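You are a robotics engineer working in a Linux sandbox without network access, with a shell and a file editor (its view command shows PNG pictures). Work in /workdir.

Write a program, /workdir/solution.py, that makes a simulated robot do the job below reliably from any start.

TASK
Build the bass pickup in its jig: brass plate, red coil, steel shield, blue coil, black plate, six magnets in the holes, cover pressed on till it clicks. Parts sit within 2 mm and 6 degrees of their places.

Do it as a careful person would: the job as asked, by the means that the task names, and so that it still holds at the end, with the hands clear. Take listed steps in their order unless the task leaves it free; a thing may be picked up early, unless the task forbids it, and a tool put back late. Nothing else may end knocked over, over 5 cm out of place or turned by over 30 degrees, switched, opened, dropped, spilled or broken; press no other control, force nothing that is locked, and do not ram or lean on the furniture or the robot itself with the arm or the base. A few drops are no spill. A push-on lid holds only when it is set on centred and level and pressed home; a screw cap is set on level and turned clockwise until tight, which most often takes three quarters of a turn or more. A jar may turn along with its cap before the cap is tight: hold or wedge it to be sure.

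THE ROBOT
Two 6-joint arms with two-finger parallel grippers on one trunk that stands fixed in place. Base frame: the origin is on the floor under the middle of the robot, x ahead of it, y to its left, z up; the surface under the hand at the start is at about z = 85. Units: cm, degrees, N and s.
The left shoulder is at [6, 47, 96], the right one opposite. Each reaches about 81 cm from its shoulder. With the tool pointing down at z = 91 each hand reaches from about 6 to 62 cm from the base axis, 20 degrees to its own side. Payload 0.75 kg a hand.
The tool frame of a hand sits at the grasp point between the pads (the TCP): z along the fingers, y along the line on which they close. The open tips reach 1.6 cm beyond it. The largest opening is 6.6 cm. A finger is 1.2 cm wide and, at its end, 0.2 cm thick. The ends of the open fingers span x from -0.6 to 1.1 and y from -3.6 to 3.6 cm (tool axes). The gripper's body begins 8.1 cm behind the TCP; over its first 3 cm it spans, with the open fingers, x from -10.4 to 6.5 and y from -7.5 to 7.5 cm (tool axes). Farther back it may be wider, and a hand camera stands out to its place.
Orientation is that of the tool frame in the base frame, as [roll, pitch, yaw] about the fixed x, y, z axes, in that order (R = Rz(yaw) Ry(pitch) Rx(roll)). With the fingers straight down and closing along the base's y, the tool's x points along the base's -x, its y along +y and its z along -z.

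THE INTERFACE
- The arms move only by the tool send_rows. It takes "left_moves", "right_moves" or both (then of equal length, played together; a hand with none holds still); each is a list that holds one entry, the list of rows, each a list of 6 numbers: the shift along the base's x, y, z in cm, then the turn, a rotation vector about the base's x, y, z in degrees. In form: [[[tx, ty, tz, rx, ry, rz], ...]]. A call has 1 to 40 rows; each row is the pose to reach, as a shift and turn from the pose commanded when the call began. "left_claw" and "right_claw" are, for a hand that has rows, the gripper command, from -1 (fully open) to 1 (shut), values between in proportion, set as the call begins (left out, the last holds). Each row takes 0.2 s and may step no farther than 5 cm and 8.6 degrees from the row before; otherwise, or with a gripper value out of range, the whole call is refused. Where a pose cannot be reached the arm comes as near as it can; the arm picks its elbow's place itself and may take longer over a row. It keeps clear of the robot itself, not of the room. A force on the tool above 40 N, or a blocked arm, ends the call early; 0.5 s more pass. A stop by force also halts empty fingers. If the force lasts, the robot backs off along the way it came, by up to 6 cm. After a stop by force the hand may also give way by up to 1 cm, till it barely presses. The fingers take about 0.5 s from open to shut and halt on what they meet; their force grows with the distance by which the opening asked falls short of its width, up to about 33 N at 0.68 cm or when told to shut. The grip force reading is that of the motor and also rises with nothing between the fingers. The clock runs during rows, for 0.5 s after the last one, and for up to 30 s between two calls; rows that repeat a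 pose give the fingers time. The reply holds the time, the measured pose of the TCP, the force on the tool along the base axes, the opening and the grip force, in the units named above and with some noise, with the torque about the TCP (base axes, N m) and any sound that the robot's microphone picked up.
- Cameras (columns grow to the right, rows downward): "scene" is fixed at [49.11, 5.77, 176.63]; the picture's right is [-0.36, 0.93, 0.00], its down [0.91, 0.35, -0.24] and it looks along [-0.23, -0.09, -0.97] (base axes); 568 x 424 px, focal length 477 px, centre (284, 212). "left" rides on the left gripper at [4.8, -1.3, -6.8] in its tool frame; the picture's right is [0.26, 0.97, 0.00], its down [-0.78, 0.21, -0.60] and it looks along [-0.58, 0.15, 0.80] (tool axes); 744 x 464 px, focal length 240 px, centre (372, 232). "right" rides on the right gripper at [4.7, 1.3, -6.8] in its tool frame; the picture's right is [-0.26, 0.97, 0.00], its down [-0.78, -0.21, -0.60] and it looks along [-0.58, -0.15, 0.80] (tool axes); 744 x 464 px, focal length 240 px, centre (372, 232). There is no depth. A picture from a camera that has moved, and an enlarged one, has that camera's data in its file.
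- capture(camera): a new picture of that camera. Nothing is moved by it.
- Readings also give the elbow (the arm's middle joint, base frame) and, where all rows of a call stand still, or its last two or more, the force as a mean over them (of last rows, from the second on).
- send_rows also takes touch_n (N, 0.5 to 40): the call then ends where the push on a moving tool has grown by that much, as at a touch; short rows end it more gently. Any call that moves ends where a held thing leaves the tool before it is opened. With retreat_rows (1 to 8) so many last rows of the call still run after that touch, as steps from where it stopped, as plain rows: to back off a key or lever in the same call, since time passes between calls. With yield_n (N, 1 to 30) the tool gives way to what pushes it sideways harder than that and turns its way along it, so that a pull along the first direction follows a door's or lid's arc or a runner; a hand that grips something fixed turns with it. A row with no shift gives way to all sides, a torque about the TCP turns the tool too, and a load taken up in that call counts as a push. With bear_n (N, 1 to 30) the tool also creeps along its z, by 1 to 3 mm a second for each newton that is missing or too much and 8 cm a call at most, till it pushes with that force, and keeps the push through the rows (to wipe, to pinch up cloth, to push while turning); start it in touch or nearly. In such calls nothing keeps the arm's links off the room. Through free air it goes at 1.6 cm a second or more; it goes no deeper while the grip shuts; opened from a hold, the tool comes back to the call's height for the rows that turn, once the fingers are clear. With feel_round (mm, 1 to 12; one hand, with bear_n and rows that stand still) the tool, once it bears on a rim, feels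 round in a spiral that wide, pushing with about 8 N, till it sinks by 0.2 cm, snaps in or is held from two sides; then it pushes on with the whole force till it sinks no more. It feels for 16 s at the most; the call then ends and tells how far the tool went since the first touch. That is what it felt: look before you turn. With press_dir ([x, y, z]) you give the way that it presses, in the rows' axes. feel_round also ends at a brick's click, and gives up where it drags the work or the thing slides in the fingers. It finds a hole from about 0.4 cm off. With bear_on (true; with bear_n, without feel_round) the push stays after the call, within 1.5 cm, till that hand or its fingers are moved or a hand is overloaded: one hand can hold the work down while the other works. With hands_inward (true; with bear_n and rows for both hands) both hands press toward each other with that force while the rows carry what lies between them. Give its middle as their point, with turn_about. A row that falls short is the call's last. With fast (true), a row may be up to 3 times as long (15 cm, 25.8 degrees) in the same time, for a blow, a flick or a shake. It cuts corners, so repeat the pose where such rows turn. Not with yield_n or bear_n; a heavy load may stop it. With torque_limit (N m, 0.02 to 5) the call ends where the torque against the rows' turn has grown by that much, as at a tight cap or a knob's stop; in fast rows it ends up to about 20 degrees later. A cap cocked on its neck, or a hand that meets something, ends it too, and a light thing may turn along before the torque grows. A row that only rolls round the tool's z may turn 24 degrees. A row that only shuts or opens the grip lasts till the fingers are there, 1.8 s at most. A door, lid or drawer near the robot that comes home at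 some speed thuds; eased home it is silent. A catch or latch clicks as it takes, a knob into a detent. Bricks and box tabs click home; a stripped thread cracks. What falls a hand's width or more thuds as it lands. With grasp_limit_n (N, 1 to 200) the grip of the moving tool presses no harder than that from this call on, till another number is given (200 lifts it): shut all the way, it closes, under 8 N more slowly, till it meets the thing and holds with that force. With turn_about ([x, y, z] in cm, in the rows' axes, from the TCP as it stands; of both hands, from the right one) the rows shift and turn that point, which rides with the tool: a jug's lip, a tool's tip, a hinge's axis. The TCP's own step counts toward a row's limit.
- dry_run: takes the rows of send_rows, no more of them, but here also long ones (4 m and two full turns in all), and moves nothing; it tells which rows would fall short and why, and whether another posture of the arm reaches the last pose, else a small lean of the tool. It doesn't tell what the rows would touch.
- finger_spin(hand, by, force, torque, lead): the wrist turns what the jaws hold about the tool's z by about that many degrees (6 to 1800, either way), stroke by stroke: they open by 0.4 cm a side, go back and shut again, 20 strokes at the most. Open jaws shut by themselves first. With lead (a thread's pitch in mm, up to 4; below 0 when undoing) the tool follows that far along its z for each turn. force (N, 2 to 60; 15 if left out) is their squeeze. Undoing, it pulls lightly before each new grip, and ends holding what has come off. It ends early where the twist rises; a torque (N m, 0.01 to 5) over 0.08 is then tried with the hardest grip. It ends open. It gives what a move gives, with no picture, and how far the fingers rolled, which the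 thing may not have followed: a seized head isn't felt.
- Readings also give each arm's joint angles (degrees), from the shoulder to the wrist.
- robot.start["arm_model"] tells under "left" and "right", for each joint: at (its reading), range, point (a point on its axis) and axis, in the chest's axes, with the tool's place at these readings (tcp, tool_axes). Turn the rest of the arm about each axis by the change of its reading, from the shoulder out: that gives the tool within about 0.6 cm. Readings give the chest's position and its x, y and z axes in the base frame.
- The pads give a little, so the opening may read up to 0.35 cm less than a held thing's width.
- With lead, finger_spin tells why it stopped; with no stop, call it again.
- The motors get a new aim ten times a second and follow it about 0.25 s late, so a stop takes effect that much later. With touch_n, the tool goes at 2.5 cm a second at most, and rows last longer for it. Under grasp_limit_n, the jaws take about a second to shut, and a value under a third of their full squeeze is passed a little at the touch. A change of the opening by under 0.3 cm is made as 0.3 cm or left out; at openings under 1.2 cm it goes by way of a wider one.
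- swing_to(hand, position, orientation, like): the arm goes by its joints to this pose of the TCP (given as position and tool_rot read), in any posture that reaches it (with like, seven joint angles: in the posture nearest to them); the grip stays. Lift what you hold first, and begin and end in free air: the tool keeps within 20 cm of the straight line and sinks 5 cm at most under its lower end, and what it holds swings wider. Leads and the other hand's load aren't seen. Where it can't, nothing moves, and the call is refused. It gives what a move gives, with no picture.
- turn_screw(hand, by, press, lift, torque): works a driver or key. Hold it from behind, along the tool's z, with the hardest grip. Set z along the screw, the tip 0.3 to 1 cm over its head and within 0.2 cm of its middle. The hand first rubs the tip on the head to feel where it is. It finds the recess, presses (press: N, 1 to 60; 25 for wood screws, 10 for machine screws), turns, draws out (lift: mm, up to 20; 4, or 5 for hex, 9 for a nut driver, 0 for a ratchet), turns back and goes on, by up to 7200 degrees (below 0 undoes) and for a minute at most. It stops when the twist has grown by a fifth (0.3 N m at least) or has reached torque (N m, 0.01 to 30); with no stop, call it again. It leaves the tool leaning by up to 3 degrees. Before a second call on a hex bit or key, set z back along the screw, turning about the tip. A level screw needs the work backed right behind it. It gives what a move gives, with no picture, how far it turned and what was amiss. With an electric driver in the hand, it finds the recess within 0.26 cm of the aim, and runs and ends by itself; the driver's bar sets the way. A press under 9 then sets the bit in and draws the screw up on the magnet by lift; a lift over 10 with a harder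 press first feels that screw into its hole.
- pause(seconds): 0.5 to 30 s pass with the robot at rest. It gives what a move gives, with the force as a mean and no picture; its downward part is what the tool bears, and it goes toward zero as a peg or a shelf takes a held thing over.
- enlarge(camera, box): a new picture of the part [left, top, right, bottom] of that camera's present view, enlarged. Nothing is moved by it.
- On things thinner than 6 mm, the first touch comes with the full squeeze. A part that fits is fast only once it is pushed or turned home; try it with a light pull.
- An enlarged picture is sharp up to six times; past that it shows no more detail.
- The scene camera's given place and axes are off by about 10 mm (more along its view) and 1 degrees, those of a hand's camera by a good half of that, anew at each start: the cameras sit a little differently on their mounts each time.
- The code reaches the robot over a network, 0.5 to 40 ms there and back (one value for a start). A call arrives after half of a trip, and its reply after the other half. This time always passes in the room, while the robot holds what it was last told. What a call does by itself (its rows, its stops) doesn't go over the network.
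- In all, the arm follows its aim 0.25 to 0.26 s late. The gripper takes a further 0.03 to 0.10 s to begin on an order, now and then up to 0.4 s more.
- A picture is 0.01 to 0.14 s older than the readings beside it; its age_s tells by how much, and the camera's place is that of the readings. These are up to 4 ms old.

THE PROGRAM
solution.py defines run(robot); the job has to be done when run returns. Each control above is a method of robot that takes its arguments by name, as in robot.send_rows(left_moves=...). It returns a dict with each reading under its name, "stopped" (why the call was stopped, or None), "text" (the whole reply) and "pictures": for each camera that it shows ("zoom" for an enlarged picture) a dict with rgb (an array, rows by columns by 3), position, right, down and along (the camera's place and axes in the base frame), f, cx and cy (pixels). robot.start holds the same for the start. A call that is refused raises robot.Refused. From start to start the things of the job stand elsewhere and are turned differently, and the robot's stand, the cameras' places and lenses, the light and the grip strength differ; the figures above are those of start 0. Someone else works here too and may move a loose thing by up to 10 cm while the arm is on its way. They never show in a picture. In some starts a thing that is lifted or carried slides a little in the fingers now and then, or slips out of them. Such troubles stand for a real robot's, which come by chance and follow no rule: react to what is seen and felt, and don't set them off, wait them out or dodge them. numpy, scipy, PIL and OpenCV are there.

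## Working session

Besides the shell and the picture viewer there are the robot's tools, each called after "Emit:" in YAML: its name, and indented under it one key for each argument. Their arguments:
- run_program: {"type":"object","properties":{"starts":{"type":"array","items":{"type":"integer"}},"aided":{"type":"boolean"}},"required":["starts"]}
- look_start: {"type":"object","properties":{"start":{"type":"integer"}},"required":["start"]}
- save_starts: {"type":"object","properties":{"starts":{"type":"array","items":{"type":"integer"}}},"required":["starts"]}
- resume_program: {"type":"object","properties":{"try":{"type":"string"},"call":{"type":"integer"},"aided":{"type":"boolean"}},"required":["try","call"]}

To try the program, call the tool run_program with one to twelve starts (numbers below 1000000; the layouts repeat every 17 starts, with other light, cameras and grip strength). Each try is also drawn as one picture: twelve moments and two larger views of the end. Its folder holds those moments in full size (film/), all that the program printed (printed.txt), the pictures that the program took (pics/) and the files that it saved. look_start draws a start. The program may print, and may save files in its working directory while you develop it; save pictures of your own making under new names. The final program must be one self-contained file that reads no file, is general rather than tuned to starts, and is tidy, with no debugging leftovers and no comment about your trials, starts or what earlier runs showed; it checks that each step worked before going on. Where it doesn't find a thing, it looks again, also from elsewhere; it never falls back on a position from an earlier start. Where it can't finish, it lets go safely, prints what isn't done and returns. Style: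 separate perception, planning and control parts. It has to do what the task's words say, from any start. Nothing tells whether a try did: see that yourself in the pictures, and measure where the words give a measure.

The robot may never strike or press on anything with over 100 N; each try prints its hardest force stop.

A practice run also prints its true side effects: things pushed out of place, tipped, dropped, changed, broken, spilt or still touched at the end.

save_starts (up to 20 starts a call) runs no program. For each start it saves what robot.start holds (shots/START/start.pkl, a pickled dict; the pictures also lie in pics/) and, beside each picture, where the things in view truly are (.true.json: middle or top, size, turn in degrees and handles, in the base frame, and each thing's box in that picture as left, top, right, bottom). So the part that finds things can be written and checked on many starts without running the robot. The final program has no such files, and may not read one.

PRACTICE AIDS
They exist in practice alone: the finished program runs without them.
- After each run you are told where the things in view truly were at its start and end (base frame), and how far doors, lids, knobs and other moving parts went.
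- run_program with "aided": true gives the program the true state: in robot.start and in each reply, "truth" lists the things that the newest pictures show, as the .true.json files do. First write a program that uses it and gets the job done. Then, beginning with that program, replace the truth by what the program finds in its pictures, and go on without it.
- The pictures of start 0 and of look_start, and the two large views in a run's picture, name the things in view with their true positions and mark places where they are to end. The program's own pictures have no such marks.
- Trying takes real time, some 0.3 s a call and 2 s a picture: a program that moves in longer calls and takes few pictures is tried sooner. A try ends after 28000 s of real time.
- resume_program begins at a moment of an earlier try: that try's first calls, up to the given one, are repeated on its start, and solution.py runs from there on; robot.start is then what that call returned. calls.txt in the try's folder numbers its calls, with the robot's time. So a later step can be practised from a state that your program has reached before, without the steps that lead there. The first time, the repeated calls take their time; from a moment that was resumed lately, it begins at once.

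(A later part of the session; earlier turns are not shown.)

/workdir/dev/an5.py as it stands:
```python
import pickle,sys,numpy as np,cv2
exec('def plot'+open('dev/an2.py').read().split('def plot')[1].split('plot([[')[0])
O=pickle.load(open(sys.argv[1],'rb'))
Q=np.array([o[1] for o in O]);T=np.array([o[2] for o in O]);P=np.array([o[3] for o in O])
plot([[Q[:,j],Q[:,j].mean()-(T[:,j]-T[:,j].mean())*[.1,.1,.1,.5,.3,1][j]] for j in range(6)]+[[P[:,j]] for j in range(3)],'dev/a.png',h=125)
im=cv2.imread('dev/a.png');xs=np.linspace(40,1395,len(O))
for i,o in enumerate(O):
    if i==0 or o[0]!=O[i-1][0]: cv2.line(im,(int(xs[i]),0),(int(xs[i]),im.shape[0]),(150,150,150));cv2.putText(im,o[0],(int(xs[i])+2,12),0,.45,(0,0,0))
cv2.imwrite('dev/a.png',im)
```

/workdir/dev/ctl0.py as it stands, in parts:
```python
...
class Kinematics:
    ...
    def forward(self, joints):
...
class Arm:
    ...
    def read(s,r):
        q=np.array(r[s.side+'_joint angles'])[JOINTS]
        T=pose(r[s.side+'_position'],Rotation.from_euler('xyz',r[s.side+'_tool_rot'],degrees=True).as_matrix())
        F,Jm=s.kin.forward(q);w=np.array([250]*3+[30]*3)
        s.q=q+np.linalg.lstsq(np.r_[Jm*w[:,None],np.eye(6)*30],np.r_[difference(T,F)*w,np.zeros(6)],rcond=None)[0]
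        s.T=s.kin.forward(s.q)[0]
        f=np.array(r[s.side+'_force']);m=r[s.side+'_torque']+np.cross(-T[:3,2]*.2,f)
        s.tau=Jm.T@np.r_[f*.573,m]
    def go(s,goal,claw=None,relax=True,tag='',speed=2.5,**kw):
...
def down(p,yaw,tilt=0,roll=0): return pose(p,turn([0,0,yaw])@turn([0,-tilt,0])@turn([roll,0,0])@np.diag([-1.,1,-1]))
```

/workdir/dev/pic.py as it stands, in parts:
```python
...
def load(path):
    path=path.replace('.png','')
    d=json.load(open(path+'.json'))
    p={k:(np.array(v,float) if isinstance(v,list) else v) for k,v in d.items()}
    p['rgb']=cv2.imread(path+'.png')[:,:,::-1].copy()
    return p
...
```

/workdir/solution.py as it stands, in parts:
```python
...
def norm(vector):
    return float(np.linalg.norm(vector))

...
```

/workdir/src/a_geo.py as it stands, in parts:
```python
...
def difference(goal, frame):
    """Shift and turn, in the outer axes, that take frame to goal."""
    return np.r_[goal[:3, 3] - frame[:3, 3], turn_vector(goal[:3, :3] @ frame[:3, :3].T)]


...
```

View /workdir/dev/a.png

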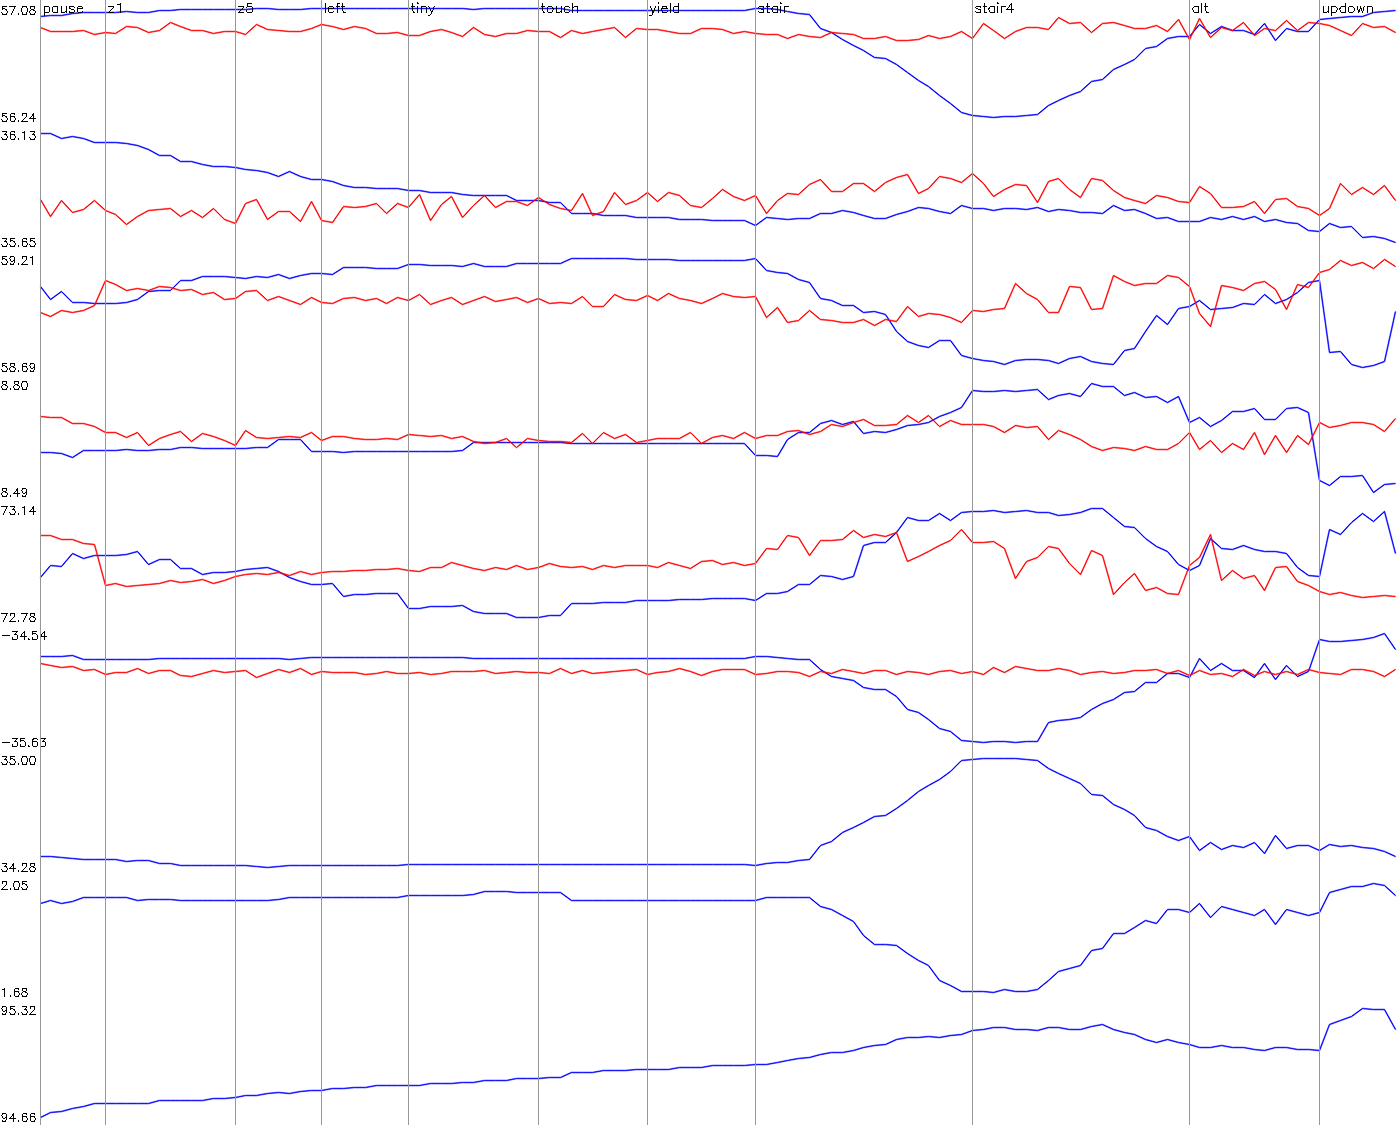

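```bash
cd /workdir && cat src/a_geo.py dev/ctl0.py > solution.py; cat >> solution.py <<'EOF'
def run(robot):
    L, R = Arm(robot,'left'), Arm(robot,'right')
    L.go(down([30,32,106],0)); R.go(down([34,-4,100],45,15))
    for k in range(3): R.go(down([34.4,2,95],90,15))
    OUT=[]
    def rec(r,tag):
        R.read(r);OUT.append((tag,R.q.copy(),R.tau.copy(),R.T[:3,3].copy(),r['time']))
    def row(dq,dp=(0,0,0)):
        return (difference(R.kin.forward(R.q+dq)[0],R.T)+np.r_[dp,0,0,0]).tolist()
    E=np.eye(6)
    for j,st,n,mode in ((5,.1,10,0),(3,.1,10,0),(4,.1,10,0),(3,.1,9,1),(4,.1,9,1),(3,.1,9,2),(3,.1,9,3)):
        for sg in (1,-1):
            for k in range(n):
                d=E[j]*st*sg
                rows={0:[row(d)],1:[row(d)]*4,2:[row(d,(0,0,.15)),row(d)],3:[row(d+E[1]*.5),row(d)]}[mode]
                rec(robot.send_rows(right_moves=[rows]),'j%d m%d %+d'%(j,mode,sg))
    pickle.dump(OUT,open('out.pkl','wb'))
EOF
```

```text
(no output)
```

Emit:
run_program:
  starts: [2]

```text
start 2: the program ran to its end; ended at 136 s after 137 calls; force stops 0; side effects: none; picture: runs/007_start2/film.png
truly, at the start (base frame, cm): brass plate middle [41.7, 6.0, 87.7], turned 0.0 degrees; red coil middle [41.7, -6.8, 86.8], turned 0.0 degrees; steel shield middle [41.7, -13.0, 86.4], turned 0.0 degrees; blue coil middle [41.6, 12.4, 86.8], turned 0.0 degrees; black plate middle [41.7, -0.6, 86.4], turned 0.0 degrees; pole magnet middle [26.6, -9.2, 86.9], turned -93.0 degrees; pole magnet middle [26.4, -13.2, 86.9], turned -93.0 degrees; pole magnet middle [26.2, -17.2, 86.9], turned -93.0 degrees; pole magnet middle [30.4, -9.4, 86.9], turned -93.0 degrees; pole magnet middle [30.2, -13.4, 86.9], turned -93.0 degrees; pole magnet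 middle [30.0, -17.4, 86.9], turned -93.0 degrees; pickup cover middle [41.6, 19.0, 87.6], turned 0.0 degrees; magnet rack middle [28.3, -13.3, 85.7], turned -93.0 degrees; pickup parts rack middle [41.7, 2.8, 85.6], turned -90.0 degrees; felt buffing block middle [58.0, -13.0, 86.5], turned -78.0 degrees; sanding block middle [58.0, -1.0, 86.5], turned -10.0 degrees
truly, at the end (base frame, cm): brass plate middle [41.7, 6.0, 87.7], turned 0.0 degrees; red coil middle [41.7, -6.8, 86.8], turned 0.0 degrees; steel shield middle [41.7, -13.0, 86.4], turned 0.0 degrees; blue coil middle [41.6, 12.4, 86.8], turned 0.0 degrees; black plate middle [41.7, -0.6, 86.4], turned 0.0 degrees; pole magnet middle [26.6, -9.2, 86.9], turned -93.0 degrees; pole magnet middle [26.4, -13.2, 86.9], turned -93.0 degrees; pole magnet middle [26.2, -17.2, 86.9], turned -93.0 degrees; pole magnet middle [30.4, -9.4, 86.9], turned -93.0 degrees; pole magnet middle [30.2, -13.4, 86.9], turned -93.0 degrees; pole magnet middle [30.0, -17.4, 86.9], turned -93.0 degrees; pickup cover middle [41.6, 19.0, 87.6], turned 0.0 degrees; pickup parts rack middle [41.7, 2.8, 85.6], turned -90.0 degrees; magnet rack middle [28.3, -13.3, 85.7], turned -93.0 degrees; sanding block middle [58.0, -1.0, 86.5], turned -10.0 degrees; felt buffing block middle [58.0, -13.0, 86.5], turned -78.0 degrees
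```

```bash
cd /workdir && python3 dev/an5.py runs/007_start2/out.pkl
```

```text
(no output)
```

View /workdir/dev/a.png

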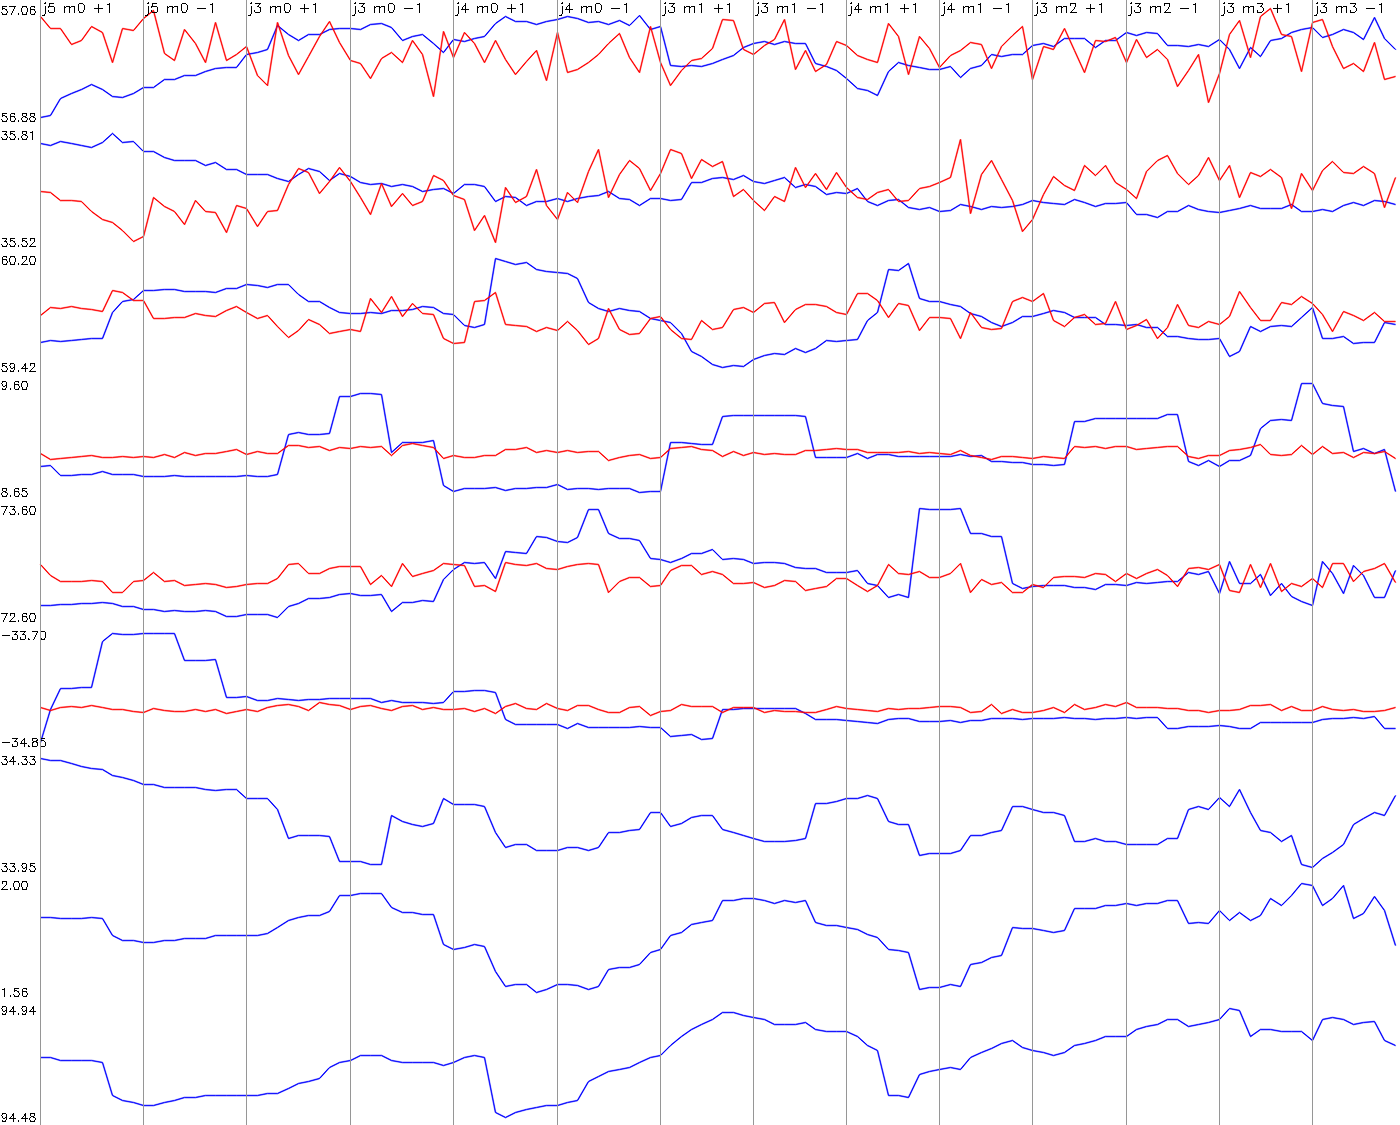

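```bash
cd /workdir && python3 -c "
import pickle,numpy as np,cv2
P=pickle.load(open('runs/005_start0/pics.pkl','rb'))
print([p['opening'] for p in P[:6]])
np.set_printoptions(precision=4,suppress=True)
for i in (0,5,60,70):
    p=P[i];T=p['T'];print(p['side'],T[:3,:3].T@(p['position']-T[:3,3]),[T[:3,:3].T@p[k] for k in('right','down','along')])
def g(i,x0,y0,x1,y1,s):
    im=(255*(P[i]['rgb'][y0:y1,x0:x1]/255.)**.45).astype(np.uint8)
    im=cv2.resize(im,None,fx=s,fy=s,interpolation=cv2.INTER_CUBIC)
    for x in range(x0,x1,20): cv2.putText(im,str(x),((x-x0)*s,10),0,.35,(255,0,0));cv2.line(im,((x-x0)*s,0),((x-x0)*s,20),(255,0,0))
    for y in range(y0,y1,20): cv2.putText(im,str(y),(0,(y-y0)*s),0,.35,(255,0,0));cv2.line(im,(0,(y-y0)*s),(20,(y-y0)*s),(255,0,0))
    return im
cv2.imwrite('dev/a.png',np.vstack([g(5,200,160,540,280,4),g(1,200,160,540,280,4),g(4,200,160,540,280,4)])[:,:,::-1])
"
```

```text
[5.02, 3.31, 2.58, 1.29, 0.0, 6.61]
right [ 4.8379  1.3454 -6.7754] [array([-0.2553,  0.9669, -0.0007]), array([-0.7759, -0.2053, -0.5965]), array([-0.5768, -0.1517,  0.8027])]
right [ 4.8661  1.3162 -6.8126] [array([-0.2555,  0.9667, -0.0012]), array([-0.7756, -0.2058, -0.5967]), array([-0.5771, -0.1515,  0.8024])]
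left [ 4.7352 -1.1589 -6.8134] [array([ 0.2558,  0.9668, -0.0015]), array([-0.7758,  0.2043, -0.597 ]), array([-0.5769,  0.1539,  0.8023])]
left [ 4.8613 -1.2175 -6.8772] [array([ 0.2562,  0.9667, -0.0004]), array([-0.7765,  0.2055, -0.5956]), array([-0.5757,  0.1529,  0.8033])]
```

View /workdir/dev/a.png

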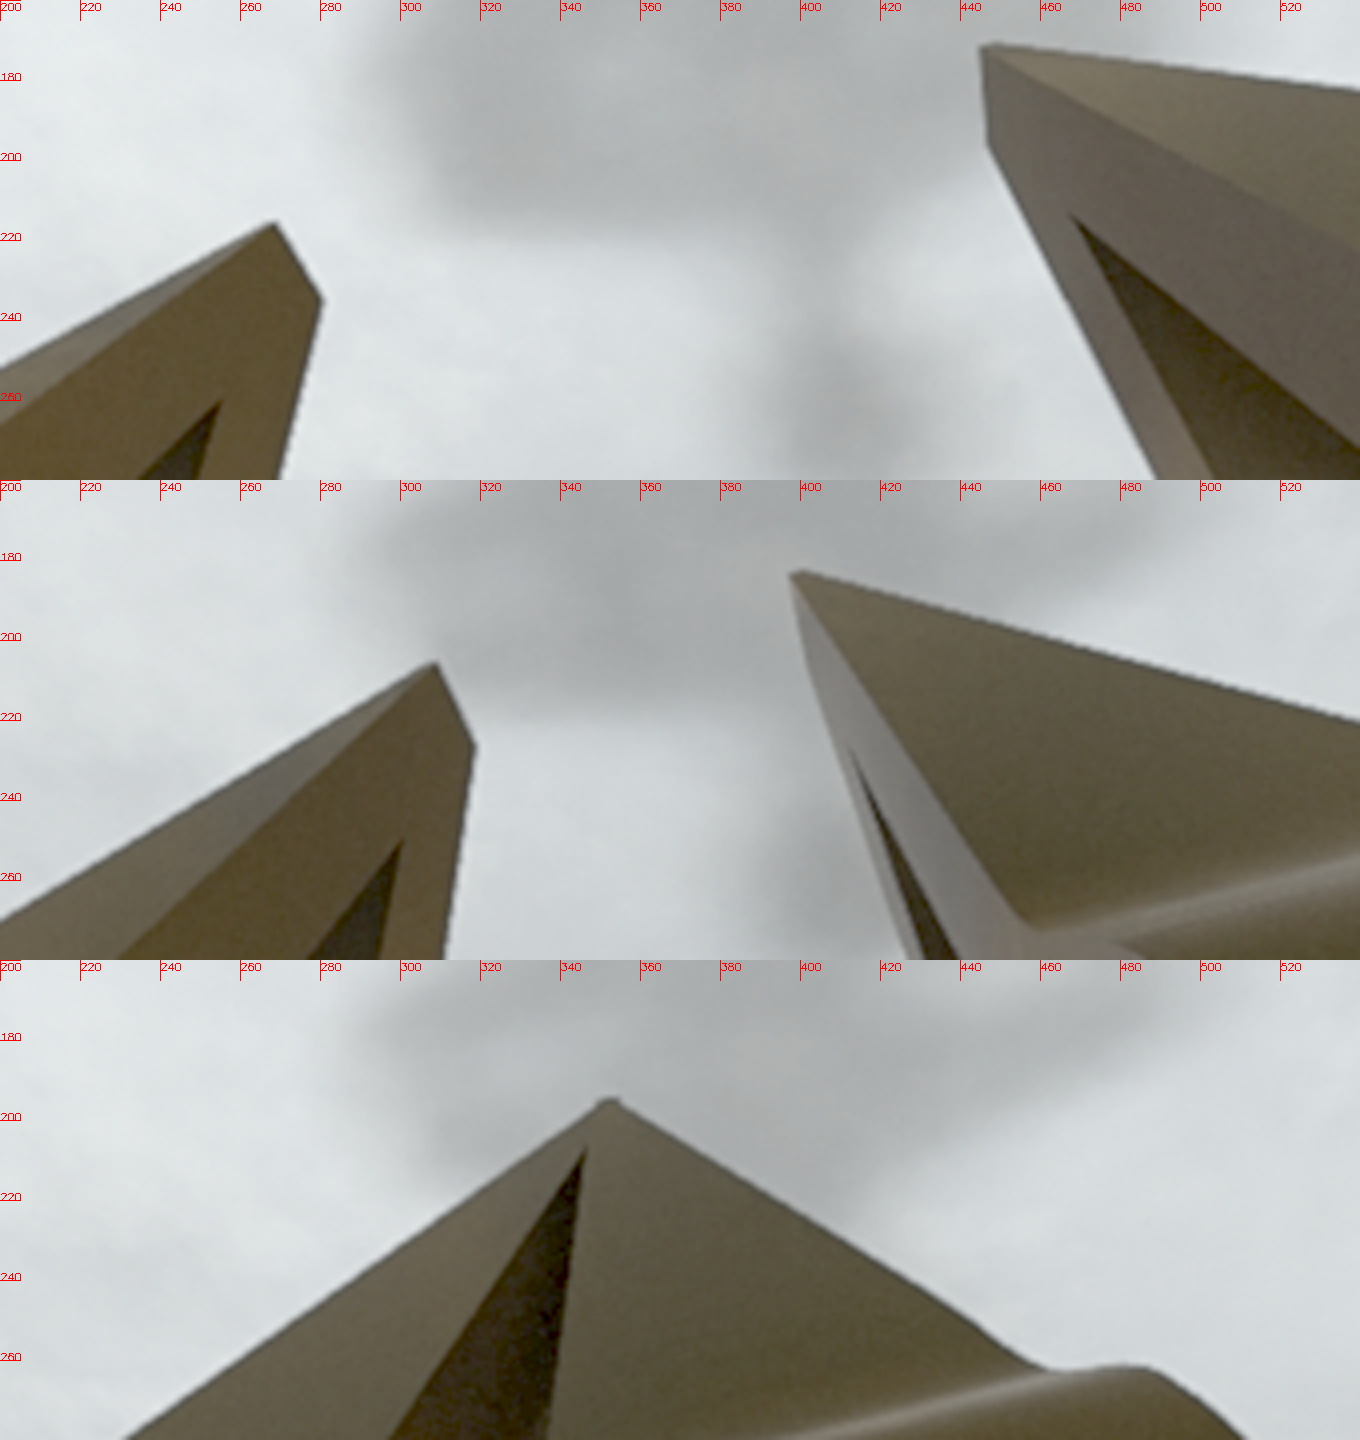

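```bash
cd /workdir
python3 -c "
import pickle,numpy as np
from scipy.optimize import least_squares as ls
c=np.array([4.8,1.3,-6.8]);R=np.array([[-0.2555,0.9667,-0.001],[-0.7757,-0.2055,-0.5966],[-0.577,-0.1516,0.8025]])
def pr(X): v=R@(np.array(X)-c);return np.array([372+239.7*v[0]/v[2],232+239.7*v[1]/v[2]])
def tri(obs):
    r=ls(lambda p:np.concatenate([pr([p[0],p[3]+s*(o/2+p[1]),p[2]])-uv for s,o,uv in obs]),[0,0,1.6,0]);print(r.x.round(2),r.fun.round(1));return r.x
A=tri([(-1,6.61,(269,216.5)),(1,6.61,(445,172.5)),(-1,3.31,(309,206.5)),(1,3.31,(397.5,184))])
B=tri([(-1,6.61,(281,236)),(1,6.61,(447,197)),(-1,3.31,(319,227))])
def line(obs,y0,z0=1.0,z1=-1.5):
    def f(p):
        o=[]
        for s,op,uv in obs:
            a=pr([p[0],y0+s*(op/2+p[1]),z0]);b=pr([p[2],y0+s*(op/2+p[3]),z1]);d=(b-a)/np.linalg.norm(b-a);e=uv-a;o.append(d[0]*e[1]-d[1]*e[0])
        return o
    r=ls(f,[0,0,0,0.5]);print(r.x.round(2),r.fun.round(1))
line([(-1,6.61,(281,236)),(-1,6.61,(269.5,280)),(1,6.61,(447,197)),(1,6.61,(489,280)),(-1,3.31,(319,227)),(-1,3.31,(311,280)),(1,3.31,(427,280))],A[3])
line([(-1,6.61,(267,216.5)),(-1,6.61,(200,253)),(1,6.61,(449,171.5)),(1,6.61,(540,183.5)),(-1,3.31,(307,206.5)),(-1,3.31,(200,271)),(1,3.31,(401,183)),(1,3.31,(540,221)),(1,0,(440,247)),(-1,0,(232,280))],A[3])
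line([(-1,6.61,(269,216.5)),(-1,6.61,(200,266)),(1,6.61,(445,172.5)),(1,6.61,(540,224)),(-1,3.31,(309,206.5)),(-1,3.31,(230,280)),(1,3.31,(397.5,184)),(1,3.31,(454,270))],A[3])
"
```

```text
[ 1.01  0.03  0.94 -0.45] [-0.2 -1.   0.2  0.8 -0.2 -0.6  0.1  0.7]
[ 0.05  0.01  0.9  -0.44] [-0.2 -0.8  0.2  1.  -0.1 -0.3]
[ 0.02  0.03 -0.83  0.27] [ 0.   0.1 -0.1 -0.3 -0.  -0.4  0.2]
[0.9  0.36 1.48 1.34] [ 0.  -0.5 -0.6 -1.  -0.1 -0.5  0.6 -2.4  1.  -2.1]
[0.95 0.06 1.48 0.31] [-0.3  0.2 -0.6 -1.1 -0.1 -1.1  0.4  0.3]
```

```bash
cd /workdir && python3 -c "
import pickle,numpy as np,cv2
rows=[]
for i in range(12):
    d=pickle.load(open(f'shots/{i}/start.pkl','rb'))
    rows.append(np.hstack([d['pictures'][s]['rgb'][130:290,200:560] for s in('left','right')]))
cv2.imwrite('dev/a.png',np.hstack([np.vstack(rows[:6]),np.vstack(rows[6:])])[:,:,::-1])
"
```

```text
(no output)
```

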